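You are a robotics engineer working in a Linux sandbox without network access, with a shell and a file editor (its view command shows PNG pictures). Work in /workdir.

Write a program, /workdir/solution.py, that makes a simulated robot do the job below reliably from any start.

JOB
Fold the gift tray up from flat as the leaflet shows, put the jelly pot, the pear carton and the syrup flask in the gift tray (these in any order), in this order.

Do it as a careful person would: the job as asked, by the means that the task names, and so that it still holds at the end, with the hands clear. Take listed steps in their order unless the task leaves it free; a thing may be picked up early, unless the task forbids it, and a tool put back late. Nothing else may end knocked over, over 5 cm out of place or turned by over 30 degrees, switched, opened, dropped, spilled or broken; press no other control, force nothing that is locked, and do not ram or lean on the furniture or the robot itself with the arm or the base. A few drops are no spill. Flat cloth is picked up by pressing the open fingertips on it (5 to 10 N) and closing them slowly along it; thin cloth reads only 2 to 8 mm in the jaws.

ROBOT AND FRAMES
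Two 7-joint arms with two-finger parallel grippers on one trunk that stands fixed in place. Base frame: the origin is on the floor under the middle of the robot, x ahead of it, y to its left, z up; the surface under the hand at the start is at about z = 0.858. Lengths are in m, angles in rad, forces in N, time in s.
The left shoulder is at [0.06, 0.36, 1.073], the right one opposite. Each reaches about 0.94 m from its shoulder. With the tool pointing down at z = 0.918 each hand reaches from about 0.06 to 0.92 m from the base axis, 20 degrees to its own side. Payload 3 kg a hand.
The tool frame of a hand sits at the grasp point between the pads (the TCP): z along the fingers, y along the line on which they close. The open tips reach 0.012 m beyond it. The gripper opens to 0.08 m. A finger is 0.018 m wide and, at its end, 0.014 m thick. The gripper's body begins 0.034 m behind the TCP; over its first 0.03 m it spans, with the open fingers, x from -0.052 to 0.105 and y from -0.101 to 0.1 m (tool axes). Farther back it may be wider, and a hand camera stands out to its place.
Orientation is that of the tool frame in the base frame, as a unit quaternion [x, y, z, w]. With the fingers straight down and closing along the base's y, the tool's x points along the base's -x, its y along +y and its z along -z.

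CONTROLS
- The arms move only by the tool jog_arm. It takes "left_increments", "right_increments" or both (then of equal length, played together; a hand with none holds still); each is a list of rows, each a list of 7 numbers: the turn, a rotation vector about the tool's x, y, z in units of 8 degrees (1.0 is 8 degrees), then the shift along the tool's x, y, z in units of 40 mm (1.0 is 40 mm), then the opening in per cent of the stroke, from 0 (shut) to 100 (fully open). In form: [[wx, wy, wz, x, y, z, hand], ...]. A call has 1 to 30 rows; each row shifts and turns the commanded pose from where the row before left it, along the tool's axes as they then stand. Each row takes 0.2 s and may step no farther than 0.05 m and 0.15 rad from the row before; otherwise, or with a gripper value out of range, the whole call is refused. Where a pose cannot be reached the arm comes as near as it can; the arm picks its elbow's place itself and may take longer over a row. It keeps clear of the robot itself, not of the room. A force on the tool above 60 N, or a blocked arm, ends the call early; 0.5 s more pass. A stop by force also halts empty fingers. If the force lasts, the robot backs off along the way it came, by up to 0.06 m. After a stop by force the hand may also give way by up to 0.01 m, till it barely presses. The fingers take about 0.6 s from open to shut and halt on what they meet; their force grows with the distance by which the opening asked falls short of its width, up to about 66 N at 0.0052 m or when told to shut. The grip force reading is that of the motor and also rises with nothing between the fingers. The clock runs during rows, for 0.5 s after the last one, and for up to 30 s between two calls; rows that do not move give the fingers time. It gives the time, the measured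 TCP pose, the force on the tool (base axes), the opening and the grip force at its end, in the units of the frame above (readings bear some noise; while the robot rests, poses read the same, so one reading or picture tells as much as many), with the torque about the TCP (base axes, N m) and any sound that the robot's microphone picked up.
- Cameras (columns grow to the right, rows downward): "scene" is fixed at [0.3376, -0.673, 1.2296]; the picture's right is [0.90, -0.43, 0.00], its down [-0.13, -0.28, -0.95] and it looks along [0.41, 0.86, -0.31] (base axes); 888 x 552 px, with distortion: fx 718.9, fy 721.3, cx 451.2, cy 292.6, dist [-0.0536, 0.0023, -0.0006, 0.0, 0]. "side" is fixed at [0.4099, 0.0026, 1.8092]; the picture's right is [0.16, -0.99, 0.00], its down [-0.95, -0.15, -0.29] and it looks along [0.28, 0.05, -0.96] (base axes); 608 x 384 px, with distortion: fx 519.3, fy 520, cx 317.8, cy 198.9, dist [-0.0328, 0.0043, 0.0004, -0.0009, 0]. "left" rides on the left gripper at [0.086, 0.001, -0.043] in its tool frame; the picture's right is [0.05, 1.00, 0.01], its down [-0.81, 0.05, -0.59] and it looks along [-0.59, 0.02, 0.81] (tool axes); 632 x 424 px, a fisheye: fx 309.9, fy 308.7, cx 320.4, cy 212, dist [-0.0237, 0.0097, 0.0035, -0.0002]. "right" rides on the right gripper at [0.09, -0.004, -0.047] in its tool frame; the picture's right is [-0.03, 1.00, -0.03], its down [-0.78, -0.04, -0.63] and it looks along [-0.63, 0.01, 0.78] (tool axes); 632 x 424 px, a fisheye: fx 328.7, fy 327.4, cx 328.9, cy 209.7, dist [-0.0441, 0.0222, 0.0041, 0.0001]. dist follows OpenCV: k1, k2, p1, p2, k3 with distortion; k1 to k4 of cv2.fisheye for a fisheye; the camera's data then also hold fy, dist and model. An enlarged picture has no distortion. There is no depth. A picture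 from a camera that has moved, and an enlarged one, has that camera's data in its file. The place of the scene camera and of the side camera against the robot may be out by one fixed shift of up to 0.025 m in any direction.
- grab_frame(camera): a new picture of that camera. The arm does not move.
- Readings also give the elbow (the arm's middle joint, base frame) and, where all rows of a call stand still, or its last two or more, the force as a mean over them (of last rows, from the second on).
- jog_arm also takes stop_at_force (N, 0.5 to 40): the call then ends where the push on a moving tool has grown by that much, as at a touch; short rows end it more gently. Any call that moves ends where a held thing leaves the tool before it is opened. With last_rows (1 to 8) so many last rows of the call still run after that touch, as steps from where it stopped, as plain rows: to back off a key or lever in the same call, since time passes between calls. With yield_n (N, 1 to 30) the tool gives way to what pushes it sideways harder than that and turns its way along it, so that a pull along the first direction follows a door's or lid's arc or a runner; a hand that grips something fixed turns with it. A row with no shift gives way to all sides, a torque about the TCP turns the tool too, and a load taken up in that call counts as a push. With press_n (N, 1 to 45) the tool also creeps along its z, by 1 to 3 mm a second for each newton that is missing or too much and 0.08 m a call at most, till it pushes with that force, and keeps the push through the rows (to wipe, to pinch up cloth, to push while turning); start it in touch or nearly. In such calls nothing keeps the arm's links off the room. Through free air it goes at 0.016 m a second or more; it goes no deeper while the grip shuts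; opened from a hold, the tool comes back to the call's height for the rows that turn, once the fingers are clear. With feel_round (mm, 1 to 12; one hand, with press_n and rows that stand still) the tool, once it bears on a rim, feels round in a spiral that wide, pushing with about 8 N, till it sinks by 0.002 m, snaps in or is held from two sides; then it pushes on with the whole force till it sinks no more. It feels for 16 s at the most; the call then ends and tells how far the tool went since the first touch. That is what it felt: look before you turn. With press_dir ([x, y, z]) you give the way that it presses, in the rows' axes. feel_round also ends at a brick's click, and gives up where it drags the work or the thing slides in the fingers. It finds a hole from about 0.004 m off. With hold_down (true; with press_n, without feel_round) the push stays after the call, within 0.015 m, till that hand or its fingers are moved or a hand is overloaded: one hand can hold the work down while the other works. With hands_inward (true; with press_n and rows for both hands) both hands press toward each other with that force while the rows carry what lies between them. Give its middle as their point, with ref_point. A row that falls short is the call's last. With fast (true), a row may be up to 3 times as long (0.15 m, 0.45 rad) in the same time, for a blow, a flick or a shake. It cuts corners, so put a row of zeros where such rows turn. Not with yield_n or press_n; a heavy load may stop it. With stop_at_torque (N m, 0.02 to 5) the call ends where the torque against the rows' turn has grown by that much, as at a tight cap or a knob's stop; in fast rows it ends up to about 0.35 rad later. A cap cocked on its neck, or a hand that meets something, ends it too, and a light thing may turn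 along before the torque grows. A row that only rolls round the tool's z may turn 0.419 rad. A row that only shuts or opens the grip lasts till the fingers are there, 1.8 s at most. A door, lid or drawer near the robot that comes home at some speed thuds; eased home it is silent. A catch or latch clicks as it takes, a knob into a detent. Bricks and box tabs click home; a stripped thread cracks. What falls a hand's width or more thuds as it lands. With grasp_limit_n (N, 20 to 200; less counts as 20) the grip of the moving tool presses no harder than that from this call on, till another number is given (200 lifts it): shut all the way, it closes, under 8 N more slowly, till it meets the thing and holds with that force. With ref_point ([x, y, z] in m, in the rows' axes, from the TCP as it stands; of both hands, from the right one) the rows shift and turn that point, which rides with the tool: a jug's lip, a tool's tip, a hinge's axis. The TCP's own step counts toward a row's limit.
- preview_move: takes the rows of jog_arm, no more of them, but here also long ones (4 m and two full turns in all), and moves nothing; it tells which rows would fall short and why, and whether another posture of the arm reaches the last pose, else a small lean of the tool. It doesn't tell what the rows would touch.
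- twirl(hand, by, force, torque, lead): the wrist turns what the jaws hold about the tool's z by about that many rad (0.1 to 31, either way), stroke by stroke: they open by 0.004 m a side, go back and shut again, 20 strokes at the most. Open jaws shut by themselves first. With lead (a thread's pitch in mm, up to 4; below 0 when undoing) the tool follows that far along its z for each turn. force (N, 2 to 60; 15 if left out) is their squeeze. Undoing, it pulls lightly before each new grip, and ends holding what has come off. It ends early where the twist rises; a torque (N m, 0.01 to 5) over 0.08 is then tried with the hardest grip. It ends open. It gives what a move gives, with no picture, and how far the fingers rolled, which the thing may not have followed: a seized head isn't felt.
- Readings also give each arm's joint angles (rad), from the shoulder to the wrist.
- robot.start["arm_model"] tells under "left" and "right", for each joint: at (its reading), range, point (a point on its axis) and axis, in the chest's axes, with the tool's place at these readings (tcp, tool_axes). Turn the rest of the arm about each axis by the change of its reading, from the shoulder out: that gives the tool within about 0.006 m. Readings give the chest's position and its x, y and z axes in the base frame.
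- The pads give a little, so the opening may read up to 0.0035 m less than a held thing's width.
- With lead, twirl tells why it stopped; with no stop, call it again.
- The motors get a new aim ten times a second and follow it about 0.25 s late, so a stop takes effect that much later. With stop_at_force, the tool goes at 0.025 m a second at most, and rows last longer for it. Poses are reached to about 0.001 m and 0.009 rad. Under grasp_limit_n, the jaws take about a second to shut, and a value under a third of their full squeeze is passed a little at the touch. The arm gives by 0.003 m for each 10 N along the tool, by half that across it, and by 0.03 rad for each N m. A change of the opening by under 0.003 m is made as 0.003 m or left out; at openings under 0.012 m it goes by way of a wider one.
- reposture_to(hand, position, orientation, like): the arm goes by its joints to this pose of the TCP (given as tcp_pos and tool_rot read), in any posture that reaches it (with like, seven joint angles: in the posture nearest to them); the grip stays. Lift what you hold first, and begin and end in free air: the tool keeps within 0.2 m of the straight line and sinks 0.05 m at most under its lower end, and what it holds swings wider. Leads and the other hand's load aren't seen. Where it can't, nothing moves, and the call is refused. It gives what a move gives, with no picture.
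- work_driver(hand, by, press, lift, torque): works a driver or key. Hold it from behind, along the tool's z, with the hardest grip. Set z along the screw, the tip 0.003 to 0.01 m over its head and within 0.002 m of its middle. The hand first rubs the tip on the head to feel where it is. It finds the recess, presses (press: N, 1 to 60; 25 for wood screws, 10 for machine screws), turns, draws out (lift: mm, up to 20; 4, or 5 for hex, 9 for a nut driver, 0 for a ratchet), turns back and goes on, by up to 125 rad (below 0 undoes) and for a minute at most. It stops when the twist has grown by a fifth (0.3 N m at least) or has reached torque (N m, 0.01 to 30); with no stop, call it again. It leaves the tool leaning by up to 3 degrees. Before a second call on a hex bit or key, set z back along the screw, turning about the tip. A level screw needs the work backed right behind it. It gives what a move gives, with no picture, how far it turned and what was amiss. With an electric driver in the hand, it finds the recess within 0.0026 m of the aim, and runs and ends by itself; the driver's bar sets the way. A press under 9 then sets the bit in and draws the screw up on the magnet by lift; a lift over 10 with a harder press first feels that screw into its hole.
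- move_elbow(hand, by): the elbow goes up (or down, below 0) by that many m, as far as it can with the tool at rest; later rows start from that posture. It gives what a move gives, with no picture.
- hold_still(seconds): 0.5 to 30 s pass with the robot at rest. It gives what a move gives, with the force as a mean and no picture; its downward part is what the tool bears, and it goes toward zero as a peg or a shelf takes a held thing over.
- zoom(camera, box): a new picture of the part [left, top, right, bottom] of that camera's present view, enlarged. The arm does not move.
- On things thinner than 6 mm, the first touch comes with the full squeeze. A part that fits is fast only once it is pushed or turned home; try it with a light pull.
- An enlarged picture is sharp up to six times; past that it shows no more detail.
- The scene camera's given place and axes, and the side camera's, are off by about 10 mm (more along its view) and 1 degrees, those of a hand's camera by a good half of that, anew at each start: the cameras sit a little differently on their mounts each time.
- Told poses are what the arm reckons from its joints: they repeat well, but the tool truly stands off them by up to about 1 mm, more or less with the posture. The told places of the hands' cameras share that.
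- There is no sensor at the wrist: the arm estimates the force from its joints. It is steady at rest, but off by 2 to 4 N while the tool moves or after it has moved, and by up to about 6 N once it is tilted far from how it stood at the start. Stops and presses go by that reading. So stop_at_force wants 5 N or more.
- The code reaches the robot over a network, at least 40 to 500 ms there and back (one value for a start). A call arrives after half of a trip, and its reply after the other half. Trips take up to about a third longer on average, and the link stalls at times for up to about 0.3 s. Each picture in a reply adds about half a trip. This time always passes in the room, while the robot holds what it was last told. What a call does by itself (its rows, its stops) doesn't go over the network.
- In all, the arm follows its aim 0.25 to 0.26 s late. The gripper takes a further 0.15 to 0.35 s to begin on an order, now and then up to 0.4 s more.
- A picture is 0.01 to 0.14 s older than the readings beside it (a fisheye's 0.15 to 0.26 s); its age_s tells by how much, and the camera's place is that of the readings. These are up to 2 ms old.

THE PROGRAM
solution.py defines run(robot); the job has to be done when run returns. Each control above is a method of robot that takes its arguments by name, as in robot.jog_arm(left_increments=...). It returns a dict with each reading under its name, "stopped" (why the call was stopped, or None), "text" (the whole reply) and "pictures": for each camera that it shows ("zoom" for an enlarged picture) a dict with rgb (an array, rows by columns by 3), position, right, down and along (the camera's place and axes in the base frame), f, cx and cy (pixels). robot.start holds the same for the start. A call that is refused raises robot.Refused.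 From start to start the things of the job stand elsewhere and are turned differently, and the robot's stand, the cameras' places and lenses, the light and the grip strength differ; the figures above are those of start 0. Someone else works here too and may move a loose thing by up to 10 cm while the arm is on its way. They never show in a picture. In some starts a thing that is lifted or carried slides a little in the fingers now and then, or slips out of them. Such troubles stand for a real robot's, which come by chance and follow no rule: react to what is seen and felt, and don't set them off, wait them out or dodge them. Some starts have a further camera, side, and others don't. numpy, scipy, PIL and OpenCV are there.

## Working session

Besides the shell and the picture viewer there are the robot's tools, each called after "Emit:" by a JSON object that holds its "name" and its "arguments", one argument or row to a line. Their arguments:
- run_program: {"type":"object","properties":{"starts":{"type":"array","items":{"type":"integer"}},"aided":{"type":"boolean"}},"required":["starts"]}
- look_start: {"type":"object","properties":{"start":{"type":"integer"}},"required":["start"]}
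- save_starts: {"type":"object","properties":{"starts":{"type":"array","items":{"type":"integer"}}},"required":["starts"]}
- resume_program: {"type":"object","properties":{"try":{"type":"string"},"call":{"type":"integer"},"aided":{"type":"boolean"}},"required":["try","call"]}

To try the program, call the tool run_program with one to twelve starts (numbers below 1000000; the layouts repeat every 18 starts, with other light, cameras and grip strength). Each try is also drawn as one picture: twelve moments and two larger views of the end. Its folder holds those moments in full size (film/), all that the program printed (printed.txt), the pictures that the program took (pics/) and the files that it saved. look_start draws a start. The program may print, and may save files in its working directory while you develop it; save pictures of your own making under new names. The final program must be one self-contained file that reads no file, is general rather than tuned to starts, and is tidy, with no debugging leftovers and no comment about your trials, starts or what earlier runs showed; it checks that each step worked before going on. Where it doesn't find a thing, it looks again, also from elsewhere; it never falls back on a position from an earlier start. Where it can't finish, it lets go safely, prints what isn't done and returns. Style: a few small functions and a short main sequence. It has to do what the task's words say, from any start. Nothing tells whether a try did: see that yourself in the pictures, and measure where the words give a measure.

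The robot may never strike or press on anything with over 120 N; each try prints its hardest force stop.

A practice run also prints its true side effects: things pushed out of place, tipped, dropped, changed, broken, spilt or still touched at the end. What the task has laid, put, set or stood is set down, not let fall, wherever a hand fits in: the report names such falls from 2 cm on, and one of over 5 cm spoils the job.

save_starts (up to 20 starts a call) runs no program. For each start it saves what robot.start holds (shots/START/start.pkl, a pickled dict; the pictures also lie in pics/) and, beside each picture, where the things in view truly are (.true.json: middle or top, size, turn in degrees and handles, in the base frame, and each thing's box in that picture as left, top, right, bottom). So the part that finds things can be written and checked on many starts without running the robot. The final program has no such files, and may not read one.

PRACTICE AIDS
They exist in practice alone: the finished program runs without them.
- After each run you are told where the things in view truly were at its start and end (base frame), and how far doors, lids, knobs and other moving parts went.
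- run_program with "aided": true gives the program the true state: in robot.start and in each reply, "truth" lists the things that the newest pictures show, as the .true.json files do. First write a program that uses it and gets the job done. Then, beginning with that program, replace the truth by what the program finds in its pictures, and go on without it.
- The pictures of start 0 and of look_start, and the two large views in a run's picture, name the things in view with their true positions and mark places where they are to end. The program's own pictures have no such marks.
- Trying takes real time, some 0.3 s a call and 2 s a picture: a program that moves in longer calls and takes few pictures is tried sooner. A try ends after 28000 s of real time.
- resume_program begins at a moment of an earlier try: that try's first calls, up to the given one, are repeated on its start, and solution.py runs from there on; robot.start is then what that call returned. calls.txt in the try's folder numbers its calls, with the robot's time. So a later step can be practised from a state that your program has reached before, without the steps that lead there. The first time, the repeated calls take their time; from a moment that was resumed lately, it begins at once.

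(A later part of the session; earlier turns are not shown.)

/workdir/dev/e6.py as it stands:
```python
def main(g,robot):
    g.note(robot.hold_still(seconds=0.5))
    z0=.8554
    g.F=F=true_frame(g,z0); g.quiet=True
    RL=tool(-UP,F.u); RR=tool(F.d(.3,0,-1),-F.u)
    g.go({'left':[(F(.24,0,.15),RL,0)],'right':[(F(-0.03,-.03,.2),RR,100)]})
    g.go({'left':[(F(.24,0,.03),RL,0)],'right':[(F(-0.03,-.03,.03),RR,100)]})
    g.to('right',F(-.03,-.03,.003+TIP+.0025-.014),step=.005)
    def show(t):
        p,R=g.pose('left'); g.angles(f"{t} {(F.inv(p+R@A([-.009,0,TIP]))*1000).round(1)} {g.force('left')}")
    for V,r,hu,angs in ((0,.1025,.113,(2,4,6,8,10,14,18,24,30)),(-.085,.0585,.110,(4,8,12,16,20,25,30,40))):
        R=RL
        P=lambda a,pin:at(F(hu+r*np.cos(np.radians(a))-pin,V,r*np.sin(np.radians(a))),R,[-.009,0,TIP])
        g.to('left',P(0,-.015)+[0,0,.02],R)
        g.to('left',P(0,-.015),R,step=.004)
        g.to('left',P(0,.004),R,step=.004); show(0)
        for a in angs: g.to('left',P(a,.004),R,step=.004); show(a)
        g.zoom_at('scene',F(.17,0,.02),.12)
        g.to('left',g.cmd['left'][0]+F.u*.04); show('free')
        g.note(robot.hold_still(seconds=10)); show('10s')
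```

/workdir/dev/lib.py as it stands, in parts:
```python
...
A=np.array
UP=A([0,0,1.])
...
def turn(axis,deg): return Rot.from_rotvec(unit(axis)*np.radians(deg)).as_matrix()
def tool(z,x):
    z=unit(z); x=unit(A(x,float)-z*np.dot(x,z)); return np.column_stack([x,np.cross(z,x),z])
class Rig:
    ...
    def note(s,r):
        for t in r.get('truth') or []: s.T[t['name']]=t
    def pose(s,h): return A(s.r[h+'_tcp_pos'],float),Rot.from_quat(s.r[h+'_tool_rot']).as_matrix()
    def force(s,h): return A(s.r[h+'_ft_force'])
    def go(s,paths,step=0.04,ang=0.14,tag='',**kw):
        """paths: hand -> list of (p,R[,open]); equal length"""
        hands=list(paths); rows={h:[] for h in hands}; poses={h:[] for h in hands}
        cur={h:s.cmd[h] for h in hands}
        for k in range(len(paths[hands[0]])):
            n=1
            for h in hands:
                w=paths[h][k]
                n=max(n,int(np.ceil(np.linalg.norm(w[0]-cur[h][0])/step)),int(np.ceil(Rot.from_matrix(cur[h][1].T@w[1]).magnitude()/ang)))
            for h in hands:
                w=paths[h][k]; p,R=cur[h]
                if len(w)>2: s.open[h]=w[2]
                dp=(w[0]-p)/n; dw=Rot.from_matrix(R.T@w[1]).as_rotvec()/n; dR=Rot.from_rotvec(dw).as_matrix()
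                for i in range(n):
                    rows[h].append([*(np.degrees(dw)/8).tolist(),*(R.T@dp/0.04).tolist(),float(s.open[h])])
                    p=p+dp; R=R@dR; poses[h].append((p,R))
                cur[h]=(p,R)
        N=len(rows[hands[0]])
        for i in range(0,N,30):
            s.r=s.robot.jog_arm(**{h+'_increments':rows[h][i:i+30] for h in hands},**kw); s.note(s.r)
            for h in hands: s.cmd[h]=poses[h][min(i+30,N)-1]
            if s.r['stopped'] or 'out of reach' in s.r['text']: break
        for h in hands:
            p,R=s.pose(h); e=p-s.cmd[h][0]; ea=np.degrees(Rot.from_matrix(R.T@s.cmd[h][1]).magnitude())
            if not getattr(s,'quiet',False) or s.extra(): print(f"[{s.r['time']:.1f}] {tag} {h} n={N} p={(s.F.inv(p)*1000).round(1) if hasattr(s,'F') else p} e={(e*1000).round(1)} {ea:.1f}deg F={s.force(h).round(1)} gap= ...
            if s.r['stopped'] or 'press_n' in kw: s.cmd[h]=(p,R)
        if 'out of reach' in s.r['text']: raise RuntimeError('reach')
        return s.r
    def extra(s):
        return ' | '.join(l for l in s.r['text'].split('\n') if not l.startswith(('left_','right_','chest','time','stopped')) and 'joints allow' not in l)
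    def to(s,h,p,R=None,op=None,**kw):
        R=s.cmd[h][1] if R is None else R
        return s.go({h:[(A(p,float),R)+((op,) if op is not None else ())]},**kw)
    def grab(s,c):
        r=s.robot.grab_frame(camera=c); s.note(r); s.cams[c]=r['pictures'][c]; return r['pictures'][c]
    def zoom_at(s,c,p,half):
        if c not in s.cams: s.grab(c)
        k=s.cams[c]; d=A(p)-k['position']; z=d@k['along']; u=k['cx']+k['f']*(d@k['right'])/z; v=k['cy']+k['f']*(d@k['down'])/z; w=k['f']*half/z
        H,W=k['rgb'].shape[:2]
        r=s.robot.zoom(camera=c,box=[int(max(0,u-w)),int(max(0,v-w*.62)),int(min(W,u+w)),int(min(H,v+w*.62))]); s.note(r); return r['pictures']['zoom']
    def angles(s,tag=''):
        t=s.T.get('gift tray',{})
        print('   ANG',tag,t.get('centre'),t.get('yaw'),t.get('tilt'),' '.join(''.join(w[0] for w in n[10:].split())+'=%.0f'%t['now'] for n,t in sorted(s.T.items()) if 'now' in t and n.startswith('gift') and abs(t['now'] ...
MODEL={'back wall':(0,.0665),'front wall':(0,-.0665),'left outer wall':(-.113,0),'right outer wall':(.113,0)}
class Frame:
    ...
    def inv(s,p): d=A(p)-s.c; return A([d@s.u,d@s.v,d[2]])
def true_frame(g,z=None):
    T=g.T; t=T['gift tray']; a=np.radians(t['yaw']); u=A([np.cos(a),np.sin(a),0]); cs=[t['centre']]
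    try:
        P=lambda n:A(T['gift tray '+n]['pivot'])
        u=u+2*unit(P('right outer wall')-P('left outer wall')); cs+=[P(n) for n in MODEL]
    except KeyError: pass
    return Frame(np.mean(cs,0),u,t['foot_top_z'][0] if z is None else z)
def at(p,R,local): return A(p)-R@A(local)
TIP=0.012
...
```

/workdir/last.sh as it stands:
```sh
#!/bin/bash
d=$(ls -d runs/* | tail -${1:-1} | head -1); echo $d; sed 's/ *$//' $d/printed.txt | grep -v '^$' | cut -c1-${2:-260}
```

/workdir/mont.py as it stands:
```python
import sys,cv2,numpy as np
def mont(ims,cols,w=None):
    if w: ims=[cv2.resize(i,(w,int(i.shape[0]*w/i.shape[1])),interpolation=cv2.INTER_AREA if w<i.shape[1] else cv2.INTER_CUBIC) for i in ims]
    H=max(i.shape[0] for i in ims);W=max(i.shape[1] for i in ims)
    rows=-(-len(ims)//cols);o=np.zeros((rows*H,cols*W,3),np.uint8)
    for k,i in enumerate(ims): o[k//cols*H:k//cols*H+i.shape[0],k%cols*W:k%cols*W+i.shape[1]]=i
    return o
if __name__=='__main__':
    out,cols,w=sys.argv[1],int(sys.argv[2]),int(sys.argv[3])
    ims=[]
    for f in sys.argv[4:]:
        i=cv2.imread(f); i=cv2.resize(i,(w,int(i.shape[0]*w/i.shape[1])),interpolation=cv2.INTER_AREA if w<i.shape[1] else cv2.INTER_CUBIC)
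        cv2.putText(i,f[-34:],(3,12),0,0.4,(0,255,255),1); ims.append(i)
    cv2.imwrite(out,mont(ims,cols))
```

```bash
cd /workdir; sed -i "s/'chest','time','stopped'))/'chest','time','stopped','stops so far'))/; s/if not getattr(s,'quiet',False) or s.extra():/if not getattr(s,'quiet',False) or s.extra() or s.r['stopped']:/" dev/lib.py
sed -i "s/RL=tool(-UP,F.u)/RL=tool(-UP,-F.u)/; s/-0.03,-.03/-0.03,-.008/g; s/F(-.03,-.03/F(-.03,-.008/; s/V,r\*np.sin(np.radians(a)))/V,.0008+r*np.sin(np.radians(a)))/; s/(2,4,6,8,10,14,18,24,30)/(2,4,6,8,10,14,18)/; s/F(.24,0/F(.235,0/g; s/-.015/-.01/g" dev/e6.py
cat dev/lib.py dev/e6.py > solution.py
cat > dev/topv.py <<'E'
import numpy as np,cv2,pickle,sys
sys.path.insert(0,'.')
from mont import mont
def project(k,P):
    d=P-k['position']; x,y,z=d@k['right'],d@k['down'],d@k['along']; z=np.maximum(z,1e-6); x=x/z;y=y/z
    D=k.get('dist'); r2=x*x+y*y
    if k.get('model')=='fisheye':
        r=np.sqrt(r2)+1e-12;t=np.arctan(r);s=t*(1+D[0]*t**2+D[1]*t**4+D[2]*t**6+D[3]*t**8)/r;x,y=x*s,y*s
    elif D is not None:
        s=1+D[0]*r2+D[1]*r2**2+D[4]*r2**3; x,y=x*s+2*D[2]*x*y+D[3]*(r2+2*x*x),y*s+D[2]*(r2+2*y*y)+2*D[3]*x*y
    return np.stack([k['cx']+k['f']*x,k['cy']+k.get('fy',k['f'])*y],-1)
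if __name__=='__main__':
  ims=[]
  for s in range(18):
    st=pickle.load(open(f'shots/{s}/start.pkl','rb'))
    X,Y=np.meshgrid(np.arange(1.0,0.2,-.0025),np.arange(.72,-.48,-.0025),indexing='ij')
    P=np.stack([X,Y,X*0+.86],-1); o=None
    for c,m in (('left',Y>0.02),('right',Y<=0.02)):
        k=st['pictures'][c]; uv=project(k,P).astype(np.float32); im=cv2.remap(k['rgb'][...,::-1],uv[...,0],uv[...,1],1)
        o=im if o is None else np.where(m[...,None],im,o)
    k=st['pictures']['side']; uv=project(k,P).astype(np.float32); im=cv2.remap(k['rgb'][...,::-1],uv[...,0],uv[...,1],1)
    o=np.where(o.sum(-1,keepdims=True)==0,im,o).copy()
    for x in (.4,.6,.8): cv2.line(o,(0,int((1-x)/.0025)),(480,int((1-x)/.0025)),(0,255,0),1)
    for y in (0,): cv2.line(o,(int((.72-y)/.0025),0),(int((.72-y)/.0025),320),(0,255,0),1)
    cv2.putText(o,str(s),(5,25),0,.9,(0,255,255),2); ims.append(o)
  cv2.imwrite('v/a.png',mont(ims,4))
E
python3 dev/topv.py
```

```text
(no output)
```

Emit:
{"name": "run_program", "arguments": {
  "starts": [2],
  "aided": true
}}

```text
start 2: the program ran to its end; ended at 57 s after 31 calls; force stops 0; side effects: juice glass tipped; juice glass was pushed out of place; gift tray is still touched; picture: runs/013_start2/film.png
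truly, at the start (base frame, m): gift tray middle [0.557, 0.203, 0.857], turned 92.0 degrees; jelly pot middle [0.495, -0.166, 0.898], turned 3.0 degrees; gift tray inside top [0.553, 0.203, 0.858], turned 92.0 degrees; pear carton middle [0.581, -0.178, 0.91], turned -6.0 degrees; syrup flask middle [0.669, -0.157, 0.932], turned 120.0 degrees; hazelnut cup middle [0.581, -0.334, 0.893], turned -138.0 degrees; gift tray right board middle [0.575, -0.169, 0.861], turned -91.0 degrees; muesli bowl middle [0.787, -0.409, 0.883], turned 51.0 degrees; oat cup middle [0.555, -0.445, 0.893], turned -84.0 degrees; gift tray right back ear middle [0.464, 0.339, 0.857], turned to 0.0 degrees (shut 90.0, open 0.0); gift tray back wall middle [0.467, 0.2, 0.857], turned to 0.0 degrees (shut 90.0, open 0.0); gift tray leaflet middle [0.876, -0.017, 0.988], turned -98.0 degrees; gift tray right outer wall middle [0.553, 0.34, 0.857], turned to 0.0 degrees (shut 90.0, open 0.0); gift tray left inner wall middle [0.563, 0.011, 0.857], turned to 0.0 degrees (shut 90.0, open 0.0); gift tray right wall top middle [0.552, 0.368, 0.857], turned to 0.0 degrees (shut 90.0, open 0.0); gift tray right inner wall middle [0.551, 0.395, 0.857], turned to 0.0 degrees (shut 90.0, open 0.0)
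truly, at the end (base frame, m): gift tray middle [0.558, 0.204, 0.857], turned 92.0 degrees; jelly pot middle [0.495, -0.166, 0.898], turned 3.0 degrees; gift tray inside top [0.554, 0.204, 0.858], turned 92.0 degrees; pear carton middle [0.581, -0.178, 0.91], turned -6.0 degrees; syrup flask middle [0.669, -0.157, 0.932], turned 120.0 degrees; gift tray right back ear middle [0.464, 0.34, 0.857], turned to 0.0 degrees (shut 90.0, open 0.0); gift tray back wall middle [0.467, 0.201, 0.857], turned to 0.0 degrees (shut 90.0, open 0.0); gift tray right inner wall middle [0.552, 0.395, 0.857], turned to 0.0 degrees (shut 90.0, open 0.0); gift tray right wall top middle [0.553, 0.368, 0.857], turned to -0.0 degrees (shut 90.0, open 0.0); gift tray front wall middle [0.649, 0.207, 0.857], turned to 0.0 degrees (shut 90.0, open 0.0); gift tray left outer wall middle [0.562, 0.066, 0.857], turned to 0.0 degrees (shut 90.0, open 0.0); gift tray right outer wall middle [0.554, 0.341, 0.857], turned to 0.0 degrees (shut 90.0, open 0.0); gift tray left wall top middle [0.563, 0.039, 0.857], turned to -0.0 degrees (shut 90.0, open 0.0); gift tray left back ear middle [0.473, 0.062, 0.857], turned to 0.0 degrees (shut 90.0, open 0.0); gift tray left front ear middle [0.652, 0.067, 0.857], turned to 0.0 degrees (shut 90.0, open 0.0); gift tray left inner wall middle [0.564, 0.012, 0.857], turned to -0.0 degrees (shut 90.0, open 0.0)
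truly, parts that move: gift tray right back ear turns from 90 (shut) to 0 (open) degrees: 0 at the start, 0 to 0 on the way, 0 at the end; gift tray back wall turns from 90 (shut) to 0 (open) degrees: 0 at the start, 0 to 0 on the way, 0 at the end; gift tray right outer wall turns from 90 (shut) to 0 (open) degrees: 0 at the start, 0 to 0 on the way, 0 at the end; gift tray left inner wall turns from 90 (shut) to 0 (open) degrees: 0 at the start, 0 to 0 on the way, -0 at the end; gift tray right wall top turns from 90 (shut) to 0 (open) degrees: 0 at the start, 0 to 0 on the way, -0 at the end; gift tray right inner wall turns from 90 (shut) to 0 (open) degrees: 0 at the start, 0 to 0 on the way, 0 at the end; gift tray right front ear turns from 90 (shut) to 0 (open) degrees: 0 at the start, 0 to 0 on the way, 0 at the end; gift tray front wall turns from 90 (shut) to 0 (open) degrees: 0 at the start, 0 to 0 on the way, 0 at the end
                                                                                                                                                                                                                                                                                                                                                                                                                                                                                                                                                                                                                                                                                                                                                                                                                                                                                                                                                                                                                                                                                                                                                                                                                                                                                                                                                                                                                                                                                                          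                                                                                                                                                                                                                                                                                                                                                                                                                                                                                                                                                                                                                                                                                                                                                                                                                                                                                                                                                                                                                                                                                        .
```

```bash
cd /workdir; ./last.sh
```

```text
runs/013_start2
   ANG 0 [211.6  -0.8   3. ] [-0.3  1.   1.6] [0.557, 0.203, 0.857] 92.0 0
   ANG 2 [211.4  -1.3   5.3] [-0.1 -0.5  0. ] [0.557, 0.203, 0.857] 92.0 0
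   ANG 4 [211.5  -0.6   9.5] [ 0.  -0.3  0.5] [0.557, 0.203, 0.857] 92.0 0
   ANG 6 [210.6  -0.7  12.7] [-0.2 -0.5  0.4] [0.557, 0.203, 0.857] 92.0 0
   ANG 8 [210.6  -0.5  16.8] [ 0.1 -0.7  0.6] [0.557, 0.203, 0.857] 92.0 0
   ANG 10 [209.3  -1.   20.7] [ 0.7 -0.2 -0.6] [0.557, 0.203, 0.857] 92.0 0
   ANG 14 [208.5  -0.8  27. ] [1.1 0.  0.2] [0.557, 0.203, 0.857] 92.0 0
   ANG 18 [206.2  -0.6  33.5] [ 1.2  0.4 -0.6] [0.557, 0.203, 0.857] 92.0 0
   ANG free [245.8  -0.9  33.4] [ 1.2 -1.  -0.5] [0.557, 0.203, 0.857] 92.0 0
   ANG 10s [245.8  -0.9  33.4] [ 1.2 -1.  -0.5] [0.558, 0.203, 0.857] 92.0 0
   ANG 0 [164.3 -86.    3.2] [0.  1.7 1.7] [0.558, 0.203, 0.857] 92.0 0
   ANG 4 [164.  -85.9   6.3] [ 0.8 -0.2  0.5] [0.558, 0.203, 0.857] 92.0 0
   ANG 8 [163.2 -85.4   9.8] [ 0.8  0.3 -0.2] [0.558, 0.203, 0.857] 92.0 0
   ANG 12 [163.  -86.2  14.4] [ 0.6  0.4 -0.6] [0.558, 0.203, 0.857] 92.0 0
   ANG 16 [161.7 -85.5  17.7] [ 0.3 -0.2 -1. ] [0.558, 0.203, 0.857] 92.0 0
   ANG 20 [160.7 -85.3  22.2] [ 0.5 -0.5 -1.3] [0.558, 0.203, 0.857] 92.0 0
   ANG 25 [158.5 -85.6  26.7] [ 0.4 -0.3 -0.4] [0.558, 0.203, 0.857] 92.0 0
   ANG 30 [156.7 -85.7  31.1] [-0.7 -0.5 -0.4] [0.558, 0.203, 0.857] 92.0 0
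   ANG 40 [150.5 -85.6  39.8] [-1.1 -0.6 -0.2] [0.558, 0.203, 0.857] 92.0 0
   ANG free [191.1 -86.2  39.5] [ 0.1 -0.2 -1. ] [0.558, 0.204, 0.857] 92.0 0
   ANG 10s [191.1 -86.2  39.5] [ 0.1 -0.2 -1. ] [0.558, 0.204, 0.857] 92.0 0
                                                                                                                                                                                                                                                                    
```

View /workdir/v/a.png

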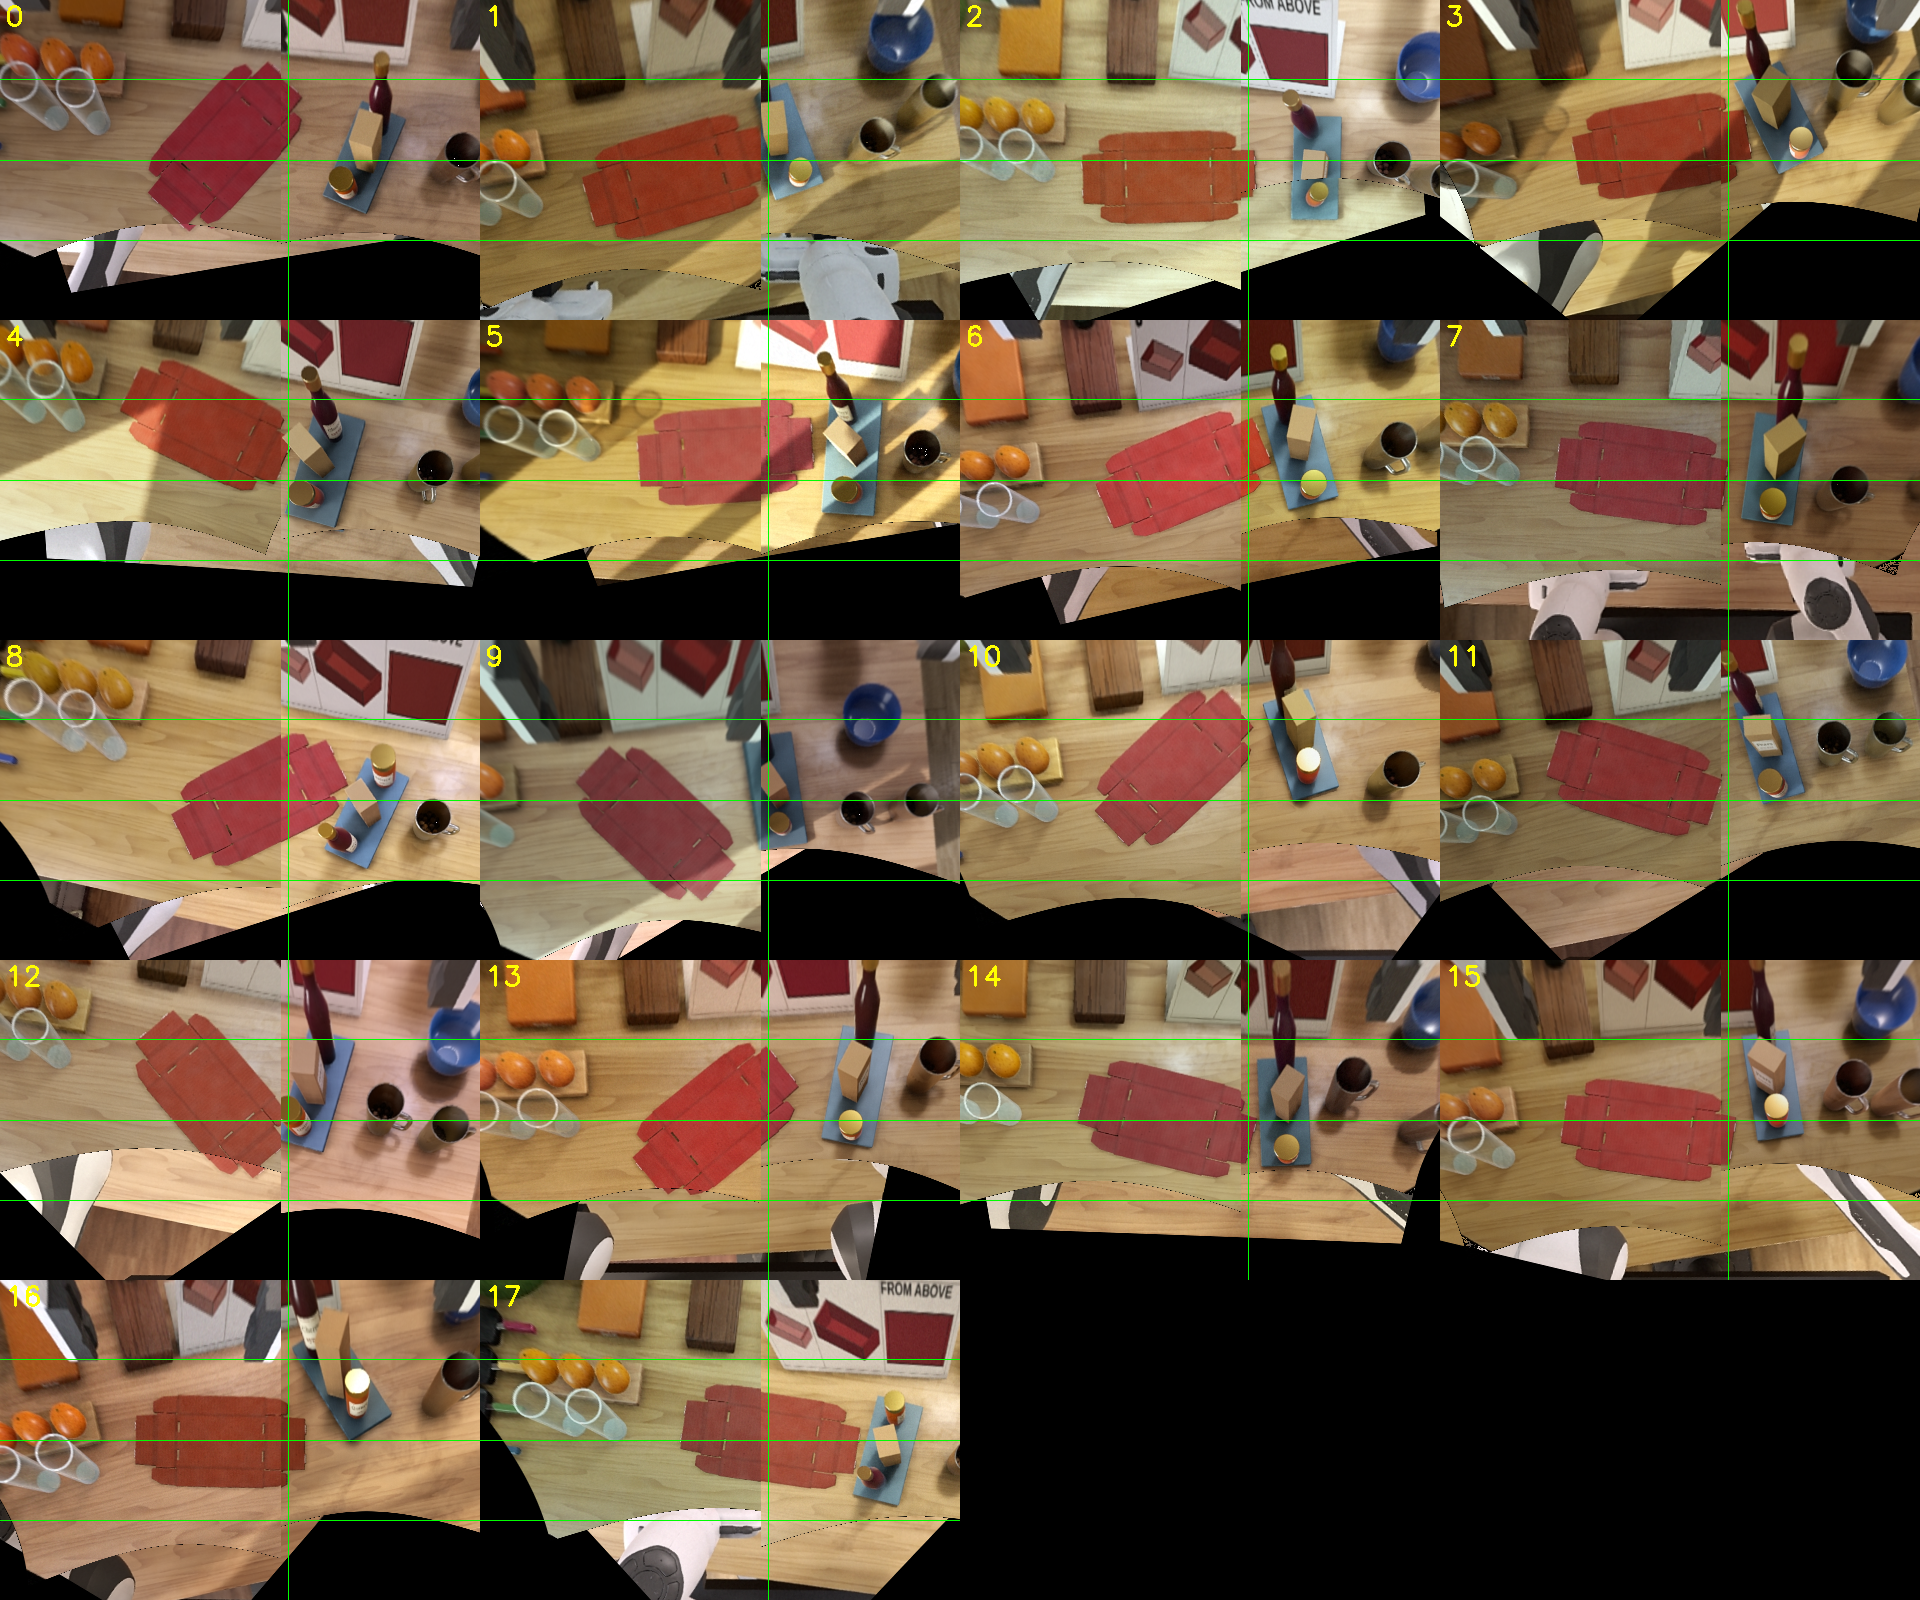

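```bash
cd /workdir; python3 - <<'E'
s=open('dev/lib.py').read()
s=s.replace("    def grab(s,c):","""    def sync(s,h): s.cmd[h]=(s.pose(h)[0],s.cmd[h][1])
    def touch(s,h,p,R=None):
        s.to(h,A(p)+[0,0,.025],R); s.to(h,A(p)-[0,0,.02],stop_at_force=6,step=.004); q=s.cmd[h][0]; s.to(h,q-[0,0,.002]); z=s.pose(h)[0][2]
        s.to(h,q+[0,0,.02]); s.sync(h); return z
    def grab(s,c):""")
open('dev/lib.py','w').write(s)
E
cat > dev/e6.py <<'E'
def main(g,robot):
    g.note(robot.hold_still(seconds=0.5))
    g.F=F=true_frame(g); g.quiet=True
    RL=tool(-UP,F.u); RR=tool(F.d(.3,0,-1),-F.u)
    g.go({'left':[(F(.24,0,.15),RL,0)],'right':[(F(-0.0,0,.2),RR,100)]})
    F.c[2]=z0=g.touch('left',F(.24,0,TIP))-TIP; print(z0)
    g.to('right',F(0,0,.03)); g.sync('right')
    g.to('right',F(0,0,.003+TIP+.0025-.014),step=.005)
    def show(t):
        p,R=g.pose('left'); g.angles(f"{t} {(F.inv(p+R@A([-.009,0,TIP]))*1000).round(1)} {g.force('left')}")
    for V,r,hu,angs in ((0,.1025,.113,(2,4,6,8,10,14,18,25)),(-.085,.0585,.110,(4,8,12,16,20,25,30,40))):
        R=RL
        P=lambda a,pin:at(F(hu+r*np.cos(np.radians(a))-pin,V,.0008+r*np.sin(np.radians(a))),R,[-.009,0,TIP])
        g.to('left',P(0,-.015)+[0,0,.02],R); g.sync('left')
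        g.to('left',P(0,-.015),R,step=.004)
        g.to('left',P(0,.005),R,step=.004); show(0)
        for a in angs: g.to('left',P(a,.005),R,step=.004); show(a)
        g.zoom_at('scene',F(.17,0,.02),.12)
        g.to('left',g.cmd['left'][0]+F.u*.04); show('free')
        g.note(robot.hold_still(seconds=10)); show('10s')
E
cat dev/lib.py dev/e6.py > solution.py
```

```text
(no output)
```

Emit:
{"name": "run_program", "arguments": {
  "starts": [8],
  "aided": true
}}

```text
start 8: the program ran to its end; ended at 67 s after 36 calls; force stops 0; side effects: gift tray is still touched; picture: runs/014_start8/film.png
truly, at the start (base frame, m): gift tray middle [0.597, 0.071, 0.866], turned 116.0 degrees; jelly pot middle [0.644, -0.24, 0.912], turned -103.0 degrees; gift tray inside top [0.593, 0.069, 0.867], turned 116.0 degrees; pear carton middle [0.558, -0.201, 0.921], turned 34.0 degrees; syrup flask middle [0.484, -0.155, 0.941], turned -6.0 degrees; hazelnut cup middle [0.523, -0.353, 0.902], turned -110.0 degrees; gift tray right back ear middle [0.456, 0.157, 0.866], turned to 0.0 degrees (shut 90.0, open 0.0); gift tray right outer wall middle [0.537, 0.195, 0.866], turned to 0.0 degrees (shut 90.0, open 0.0); gift tray right wall top middle [0.525, 0.219, 0.866], turned to 0.0 degrees (shut 90.0, open 0.0); gift tray back wall middle [0.515, 0.032, 0.866], turned to 0.0 degrees (shut 90.0, open 0.0); gift tray right inner wall middle [0.513, 0.244, 0.866], turned to 0.0 degrees (shut 90.0, open 0.0); gift tray right board middle [0.562, -0.196, 0.871], turned 65.0 degrees; gift tray right front ear middle [0.617, 0.235, 0.866], turned to 0.0 degrees (shut 90.0, open 0.0); gift tray front wall middle [0.679, 0.11, 0.866], turned to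 0.0 degrees (shut 90.0, open 0.0); gift tray left back ear middle [0.577, -0.093, 0.866], turned to 0.0 degrees (shut 90.0, open 0.0); gift tray left outer wall middle [0.657, -0.053, 0.866], turned to 0.0 degrees (shut 90.0, open 0.0)
truly, at the end (base frame, m): gift tray middle [0.601, 0.069, 0.866], turned 116.0 degrees; jelly pot middle [0.644, -0.24, 0.912], turned -103.0 degrees; gift tray inside top [0.597, 0.068, 0.867], turned 116.0 degrees; pear carton middle [0.558, -0.201, 0.921], turned 34.0 degrees; syrup flask middle [0.484, -0.155, 0.941], turned -6.0 degrees; gift tray right back ear middle [0.459, 0.155, 0.866], turned to 0.5 degrees (shut 90.0, open 0.0); gift tray back wall middle [0.519, 0.029, 0.866], turned to 0.0 degrees (shut 90.0, open 0.0); gift tray front wall middle [0.682, 0.11, 0.866], turned to 0.0 degrees (shut 90.0, open 0.0); gift tray right inner wall middle [0.516, 0.241, 0.868], turned to 1.3 degrees (shut 90.0, open 0.0); gift tray right wall top middle [0.528, 0.217, 0.866], turned to 1.2 degrees (shut 90.0, open 0.0); gift tray right outer wall middle [0.54, 0.193, 0.866], turned to 0.5 degrees (shut 90.0, open 0.0); gift tray left outer wall middle [0.662, -0.054, 0.866], turned to 0.0 degrees (shut 90.0, open 0.0); gift tray right front ear middle [0.619, 0.234, 0.866], turned to 0.0 degrees (shut 90.0, open 0.0); gift tray left back ear middle [0.582, -0.095, 0.866], turned to 0.0 degrees (shut 90.0, open 0.0); gift tray left wall top middle [0.674, -0.078, 0.866], turned to -0.0 degrees (shut 90.0, open 0.0); gift tray left front ear middle [0.742, -0.016, 0.866], turned to 0.0 degrees (shut 90.0, open 0.0)
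truly, parts that move: gift tray right back ear turns from 90 (shut) to 0 (open) degrees: 0 at the start, 0 to 5.3 on the way, 0.5 at the end; gift tray right outer wall turns from 90 (shut) to 0 (open) degrees: 0 at the start, 0 to 2.3 on the way, 0.5 at the end; gift tray right wall top turns from 90 (shut) to 0 (open) degrees: 0 at the start, 0 to 1.4 on the way, 1.2 at the end; gift tray back wall turns from 90 (shut) to 0 (open) degrees: 0 at the start, 0 to 0 on the way, 0 at the end; gift tray right inner wall turns from 90 (shut) to 0 (open) degrees: 0 at the start, 0 to 1.3 on the way, 1.3 at the end; gift tray right front ear turns from 90 (shut) to 0 (open) degrees: 0 at the start, 0 to 0 on the way, 0 at the end; gift tray front wall turns from 90 (shut) to 0 (open) degrees: 0 at the start, 0 to 0 on the way, 0 at the end; gift tray left back ear turns from 90 (shut) to 0 (open) degrees: 0 at the start, 0 to 0 on the way, 0 at the end
                                                                                                                                                                                                                                                                                                                                                                                                                                                                                                                                                                                                                                                                                                                                                                                                                                                                                                                                                                                                                                                                                                                                                                                                                                                                                                                                                                                                                                                                                              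                                                                                                                                                                                                                                                                                                                                                                                                                                                                                                                                                                                                                                                                                                                                                                                                                                                                                                                                                                                                                                                                                                    .
```

```bash
cd /workdir; ./last.sh
```

```text
runs/014_start8
[8.7]  left n=12 p=[240.4  -0.2  12.6] e=[-0.3  0.3 20.6] 0.1deg F=[ 0.3 -0.1  1.8] gap=0.0 gf=15.4 stopped in row 9 (left hand): the force on the tool changed by as much as was asked; the c
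0.8646
   ANG 0 [213.5   0.3   0.6] [-4.1  8.2  1.6] [0.598, 0.071, 0.866] 116.0 0
   ANG 2 [213.2   0.4   4.3] [-1.8  8.9 -0.5] [0.598, 0.071, 0.866] 116.0 0 row=2
   ANG 4 [213.2   0.2   8.2] [-1.3  8.  -0.9] [0.598, 0.071, 0.866] 116.0 0 riw=1 row=2 rwt=1
   ANG 6 [210.1   0.1  11.9] [-0.2  0.4  0.4] [0.598, 0.071, 0.866] 116.0 0 riw=1 rwt=1
   ANG 8 [209.2   0.5  15.1] [-0.1  0.  -0.1] [0.598, 0.071, 0.866] 116.0 0 riw=1 rwt=1
   ANG 10 [209.6   0.2  18.8] [-0.1  0.   0.3] [0.598, 0.071, 0.866] 116.0 0 riw=1 rwt=1
   ANG 14 [207.9   0.   25.8] [ 0.3 -0.3  0.3] [0.598, 0.071, 0.866] 116.0 0 riw=1 rwt=1
   ANG 18 [205.5   0.3  33.2] [-0.4  0.7  0.7] [0.598, 0.071, 0.866] 116.0 0 riw=1 rwt=1
   ANG 25 [201.1   0.7  44.5] [-0.6  0.6  1.6] [0.598, 0.071, 0.866] 116.0 0 riw=1 rwt=1
   ANG free [241.9   0.1  44.8] [ 0.8 -0.8  2. ] [0.598, 0.071, 0.866] 116.0 0 riw=1 rwt=1
   ANG 10s [241.9   0.1  44.8] [ 0.8 -0.8  2. ] [0.598, 0.071, 0.866] 116.0 0 riw=1 rwt=1
   ANG 0 [168.2 -85.5   0.1] [-6.4 14.5  5.9] [0.6, 0.069, 0.866] 116.0 0 riw=1 rwt=1
   ANG 4 [168.1 -85.8   2.8] [-4.4 12.7  1.6] [0.6, 0.069, 0.866] 116.0 0 rbe=2 riw=1 rwt=1
   ANG 8 [167.5 -85.6   7.6] [-4.6 11.8  1.7] [0.6, 0.069, 0.866] 116.0 0 rbe=5 riw=1 rwt=1
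   ANG 12 [162.1 -85.2  13.1] [-0.2  0.7  1.3] [0.6, 0.069, 0.866] 116.0 0 riw=1 rwt=1
   ANG 16 [161.4 -85.2  17. ] [0.1 0.6 1.5] [0.6, 0.069, 0.866] 116.0 0 riw=1 rwt=1
   ANG 20 [159.8 -85.4  20.9] [0.4 0.9 1.8] [0.6, 0.069, 0.866] 116.0 0 riw=1 rwt=1
   ANG 25 [157.8 -85.1  25.8] [-0.1  1.6  1.9] [0.6, 0.069, 0.866] 116.0 0 riw=1 rwt=1
   ANG 30 [155.6 -85.1  29.9] [0.1 1.4 1.2] [0.6, 0.069, 0.866] 116.0 0 riw=1 rwt=1
   ANG 40 [149.8 -84.7  38.8] [-0.3  1.2  0.2] [0.6, 0.069, 0.866] 116.0 0 riw=1 rwt=1
   ANG free [190.  -85.2  37.9] [-0.2  0.2  0.9] [0.6, 0.069, 0.866] 116.0 0 riw=1 rwt=1
   ANG 10s [190.  -85.2  37.9] [-0.2  0.2  0.9] [0.601, 0.069, 0.866] 116.0 0 riw=1 rwt=1
                                                                                                                                                                                                                                                                    
```

```bash
cd /workdir; sed -i "s/'=%.0f'%t\['now'\]/('=%.0f' if abs(t['now'])>10 else '=%.1f')%t['now']/" dev/lib.py
cat > dev/e6.py <<'E'
def main(g,robot):
    g.note(robot.hold_still(seconds=0.5))
    g.F=F=true_frame(g); g.quiet=True
    RL=tool(-UP,F.u); RR=tool(F.d(.3,0,-1),-F.u)
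    g.go({'left':[(F(.24,0,.15),RL,0)],'right':[(F(-0.06,0,.25),RR,100)]})
    F.c[2]=z0=.8646
    g.to('right',F(-.06,0,.03)); g.sync('right')
    g.to('right',F(-.06,0,.003+TIP+.0025-.016),step=.005)
    for name,V,r,hu,angs,follow,pad in (('follow',-.085,.061,.110,(4,8,12,16,20),1,0),('pad',.085,.061,.110,(4,8,12,16,20),0,1),
        ('end1',0,.1025,.113,(3,6),0,0),('end2',0,.1025,.113,(3,6,9,12,16),0,0)):
        print(name); g.F=F=true_frame(g,z0)
        R0=tool(-UP,-F.v) if pad else RL
        loc=[0,.02,TIP] if pad else [-.009,0,TIP]
        if pad: R0=turn(F.v,-5)@R0
        def show(t):
            p,R=g.pose('left'); g.angles(f"{t} {(F.inv(p+R@A(loc))*1000).round(1)} {g.force('left')}")
        def P(a,pin):
            R=turn(F.v,a*follow)@R0
            return at(F(hu+r*np.cos(np.radians(a))-pin,V,.0008+.0012*pad+r*np.sin(np.radians(a))),R,loc),R
        g.to('left',g.cmd['left'][0]+[0,0,.01])
        g.to('left',P(0,-.015)[0]+[0,0,.03],R0,50*pad); g.sync('left')
        g.to('left',*P(0,-.015),step=.004)
        g.to('left',*P(0,.004),step=.004); show(0)
        for a in angs: g.to('left',*P(a,.004),step=.004); show(a)
        g.to('left',g.cmd['left'][0]+F.u*.04); show('free')
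E
cat dev/lib.py dev/e6.py > solution.py
```

```text
(no output)
```

Emit:
{"name": "run_program", "arguments": {
  "starts": [8],
  "aided": true
}}

```text
start 8: the program ran to its end; ended at 62 s after 41 calls; force stops 0; side effects: gift tray is still touched; picture: runs/015_start8/film.png
truly, at the start (base frame, m): gift tray middle [0.597, 0.071, 0.866], turned 116.0 degrees; jelly pot middle [0.644, -0.24, 0.912], turned -103.0 degrees; gift tray inside top [0.593, 0.069, 0.867], turned 116.0 degrees; pear carton middle [0.558, -0.201, 0.921], turned 34.0 degrees; syrup flask middle [0.484, -0.155, 0.941], turned -6.0 degrees; hazelnut cup middle [0.523, -0.353, 0.902], turned -110.0 degrees; gift tray right back ear middle [0.456, 0.157, 0.866], turned to 0.0 degrees (shut 90.0, open 0.0); gift tray right outer wall middle [0.537, 0.195, 0.866], turned to 0.0 degrees (shut 90.0, open 0.0); gift tray right wall top middle [0.525, 0.219, 0.866], turned to 0.0 degrees (shut 90.0, open 0.0); gift tray back wall middle [0.515, 0.032, 0.866], turned to 0.0 degrees (shut 90.0, open 0.0); gift tray right inner wall middle [0.513, 0.244, 0.866], turned to 0.0 degrees (shut 90.0, open 0.0); gift tray right board middle [0.562, -0.196, 0.871], turned 65.0 degrees; gift tray right front ear middle [0.617, 0.235, 0.866], turned to 0.0 degrees (shut 90.0, open 0.0); gift tray front wall middle [0.679, 0.11, 0.866], turned to 0.0 degrees (shut 90.0, open 0.0); gift tray left back ear middle [0.577, -0.093, 0.866], turned to 0.0 degrees (shut 90.0, open 0.0); gift tray left outer wall middle [0.657, -0.053, 0.866], turned to 0.0 degrees (shut 90.0, open 0.0)
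truly, at the end (base frame, m): gift tray middle [0.6, 0.071, 0.866], turned 116.0 degrees; jelly pot middle [0.644, -0.24, 0.912], turned -103.0 degrees; gift tray inside top [0.596, 0.069, 0.867], turned 116.0 degrees; pear carton middle [0.558, -0.201, 0.921], turned 34.0 degrees; syrup flask middle [0.484, -0.155, 0.941], turned -6.0 degrees; gift tray right inner wall middle [0.515, 0.243, 0.866], turned to 0.3 degrees (shut 90.0, open 0.0); gift tray left outer wall middle [0.66, -0.053, 0.866], turned to 0.0 degrees (shut 90.0, open 0.0); gift tray right wall top middle [0.527, 0.219, 0.866], turned to 0.1 degrees (shut 90.0, open 0.0); gift tray left wall top middle [0.672, -0.077, 0.866], turned to -0.0 degrees (shut 90.0, open 0.0); gift tray back wall middle [0.518, 0.031, 0.866], turned to 0.0 degrees (shut 90.0, open 0.0); gift tray front wall middle [0.681, 0.11, 0.866], turned to 0.0 degrees (shut 90.0, open 0.0); gift tray left back ear middle [0.581, -0.094, 0.866], turned to 0.0 degrees (shut 90.0, open 0.0); gift tray left front ear middle [0.741, -0.015, 0.866], turned to 0.0 degrees (shut 90.0, open 0.0); gift tray right outer wall middle [0.539, 0.194, 0.866], turned to 0.0 degrees (shut 90.0, open 0.0); gift tray left inner wall middle [0.684, -0.102, 0.866], turned to -0.0 degrees (shut 90.0, open 0.0); gift tray right back ear middle [0.458, 0.156, 0.868], turned to 3.2 degrees (shut 90.0, open 0.0)
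truly, parts that move: gift tray right back ear turns from 90 (shut) to 0 (open) degrees: 0 at the start, 0 to 19 on the way, 3.2 at the end; gift tray right outer wall turns from 90 (shut) to 0 (open) degrees: 0 at the start, 0 to 11.3 on the way, 0 at the end; gift tray right wall top turns from 90 (shut) to 0 (open) degrees: 0 at the start, 0 to 7.4 on the way, 0.1 at the end; gift tray back wall turns from 90 (shut) to 0 (open) degrees: 0 at the start, 0 to 0.1 on the way, 0 at the end; gift tray right inner wall turns from 90 (shut) to 0 (open) degrees: 0 at the start, 0 to 6.5 on the way, 0.3 at the end; gift tray right front ear turns from 90 (shut) to 0 (open) degrees: 0 at the start, 0 to 20.7 on the way, 3.9 at the end; gift tray front wall turns from 90 (shut) to 0 (open) degrees: 0 at the start, 0 to 0 on the way, 0 at the end; gift tray left back ear turns from 90 (shut) to 0 (open) degrees: 0 at the start, 0 to 0 on the way, 0 at the end
                                                                                                                                                                                                                                                                                                                                                                                                                                                                                                                                                                                                                                                                                                                                                                                                                                                                                                                                                                                                                                                                                                                                                                                                                                                                                                                                                                                                                                                                                         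                                                                                                                                                                                                                                                                                                                                                                                                                                                                                                                                                                                                                                                                                                                                                                                                                                                                                                                                                                                                                                                                                                         .
```

```bash
cd /workdir; ./last.sh
```

```text
runs/015_start8
follow
   ANG 0 [170.7 -84.7   0.8] [-3.1 14.1  4.2] [0.598, 0.071, 0.866] 116.0 0
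   ANG 4 [170.1 -84.7   4.6] [-2.5  9.7  0.2] [0.598, 0.071, 0.866] 116.0 0 rbe=3.1
   ANG 8 [169.8 -85.    8.8] [-3.3  8.6  0.5] [0.598, 0.071, 0.866] 116.0 0 rbe=7.0
   ANG 12 [169.  -85.1  13.5] [-4.2  7.7  1.3] [0.598, 0.071, 0.866] 116.0 0 rbe=12
   ANG 16 [167.9 -85.   17.7] [-4.8  9.1  1.8] [0.598, 0.071, 0.866] 116.0 0 rbe=15
   ANG 20 [166.7 -84.7  21.5] [-5.6  8.1  2.9] [0.598, 0.07, 0.866] 116.0 0 rbe=19
   ANG free [203.8 -85.   21.6] [0.7 0.2 1.6] [0.598, 0.071, 0.866] 116.0 0 rbe=3.2
pad
   ANG 0 [170.3  85.6   1.9] [-3.2  7.5  2.5] [0.599, 0.071, 0.866] 116.0 0 rbe=3.2
   ANG 4 [170.   86.    5.9] [-3.1  6.9  1.3] [0.599, 0.071, 0.866] 116.0 0 rbe=3.2 rfe=3.8
   ANG 8 [169.4  86.1  10.4] [-1.9  7.   1. ] [0.599, 0.071, 0.866] 116.0 0 rbe=3.2 rfe=7.9
   ANG 12 [168.4  86.1  14.7] [-1.   8.3  1.2] [0.599, 0.071, 0.866] 116.0 0 rbe=3.2 rfe=12
   ANG 16 [167.2  86.2  18.9] [-3.2  7.4  1.7] [0.599, 0.071, 0.866] 116.0 0 rbe=3.2 rfe=16
   ANG 20 [165.8  86.   23.8] [-0.9  7.5  0.6] [0.599, 0.071, 0.866] 116.0 0 rbe=3.2 rfe=21
   ANG free [202.8  85.3  22.8] [ 0.6 -0.3  0.7] [0.599, 0.071, 0.866] 116.0 0 rbe=3.2 rfe=3.9
end1
   ANG 0 [213.8   0.4   0.2] [-2.4  7.8  1.8] [0.599, 0.071, 0.866] 116.0 0 rbe=3.2 rfe=3.9
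   ANG 3 [213.7   0.6   5.7] [-1.4  6.3  1.1] [0.599, 0.071, 0.866] 116.0 0 rbe=3.2 rfe=3.9 row=2.3
   ANG 6 [210.2   0.2  11.5] [-0.4  1.   1.4] [0.599, 0.071, 0.866] 116.0 0 rbe=3.2 rfe=3.9 riw=1.4 row=0.8 rwt=1.3
   ANG free [251.2   0.1  11.4] [ 0.  -0.8  2.2] [0.599, 0.071, 0.866] 116.0 0 rbe=3.2 rfe=3.9 riw=1.4 row=0.8 rwt=1.3
end2
   ANG 0 [213.7   0.3   0.4] [-2.5  8.   1.6] [0.6, 0.071, 0.866] 116.0 0 rbe=3.2 rfe=3.9 riw=1.2 rwt=1.2
   ANG 3 [213.2   0.2   6.2] [-1.8  7.3 -0.1] [0.6, 0.071, 0.866] 116.0 0 rbe=3.2 rfe=3.9 riw=1.2 row=3.4 rwt=1.5
   ANG 6 [212.5   0.2  11.7] [-2.2  6.7 -0.5] [0.6, 0.071, 0.866] 116.0 0 rbe=3.2 rfe=3.9 riw=2.8 row=4.9 rwt=3.4
   ANG 9 [211.8   0.2  17.3] [-1.1  5.5 -1.1] [0.6, 0.071, 0.866] 116.0 0 rbe=3.2 rfe=3.9 riw=4.2 row=6.7 rwt=4.8
   ANG 12 [210.6   0.3  22.2] [-1.6  5.8 -0.3] [0.6, 0.071, 0.866] 116.0 0 rbe=3.2 rfe=3.9 riw=5.5 row=8.3 rwt=6.3
   ANG 16 [208.4   0.4  29.2] [-0.9  4.9  0.2] [0.6, 0.071, 0.866] 116.0 0 rbe=3.2 rfe=3.9 riw=6.5 row=11 rwt=7.4
   ANG free [247.1  -0.4  30. ] [-0.3  0.   1.1] [0.6, 0.071, 0.866] 116.0 0 rbe=3.2 rfe=3.9
                                                                                                                                                                                                                                                                    
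```

```bash
cd /workdir; cat > dev/e7.py <<'E'
def main(g,robot):
    g.note(robot.hold_still(seconds=0.5))
    g.F=F=true_frame(g); g.quiet=True
    RL=tool(-UP,F.u); RR=tool(F.d(.4,0,-1),-F.u)
    g.go({'left':[(F(.24,0,.15),RL,0)],'right':[(F(-0.085,0,.25),RR,100)]})
    F.c[2]=z0=.8646
    g.to('right',F(-.085,0,.03)); g.sync('right')
    g.to('right',F(-.085,0,.003+TIP+.0025-.016),step=.005)
    loc=[-.009,0,TIP]
    def show(t):
        p,R=g.pose('left'); g.angles(f"{t} {(F.inv(p+R@A(loc))*1000).round(1)} {g.force('left')}")
    for name,V,r,hu in (('ear',-.09,.061,.110),('end',0,.1025,.113)):
        print(name); g.F=F=true_frame(g,z0)
        def P(a,pin,rot=None,rr=r):
            R=turn(F.v,min(a,8) if rot is None else rot)@RL
            return at(F(hu+rr*np.cos(np.radians(a))-pin,V,.0008+rr*np.sin(np.radians(a))),R,loc),R
        g.to('left',g.cmd['left'][0]+[0,0,.08])
        g.to('left',P(0,-.015)[0]+[0,0,.03],RL,0); g.sync('left')
        g.to('left',*P(0,-.015),step=.004)
        g.go({'left':[P(a,.004) for a in (0,0,4,8,12,16,20,25,30)]},step=.004); show(30)
        for a in (45,60,90,110,130):
            rr=.045
            g.go({'left':[P(b,0,-min(40,max(0,b-60)),rr) for b in range(40 if a>45 else 45,a+1,5)]},step=.01); show(a)
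            if a==90: g.note(robot.hold_still(seconds=1))
            g.go({'left':[P(b,0,-min(40,max(0,b-60)),rr) for b in range(a,39,-10)]+[P(10,-.01,0)]},step=.02); show('free')
            g.note(robot.hold_still(seconds=5)); show('5s')
        g.note(robot.hold_still(seconds=30)); show('30s')
        g.zoom_at('scene',F(.12,0,.04),.15)
E
cat dev/lib.py dev/e7.py > solution.py
```

```text
(no output)
```

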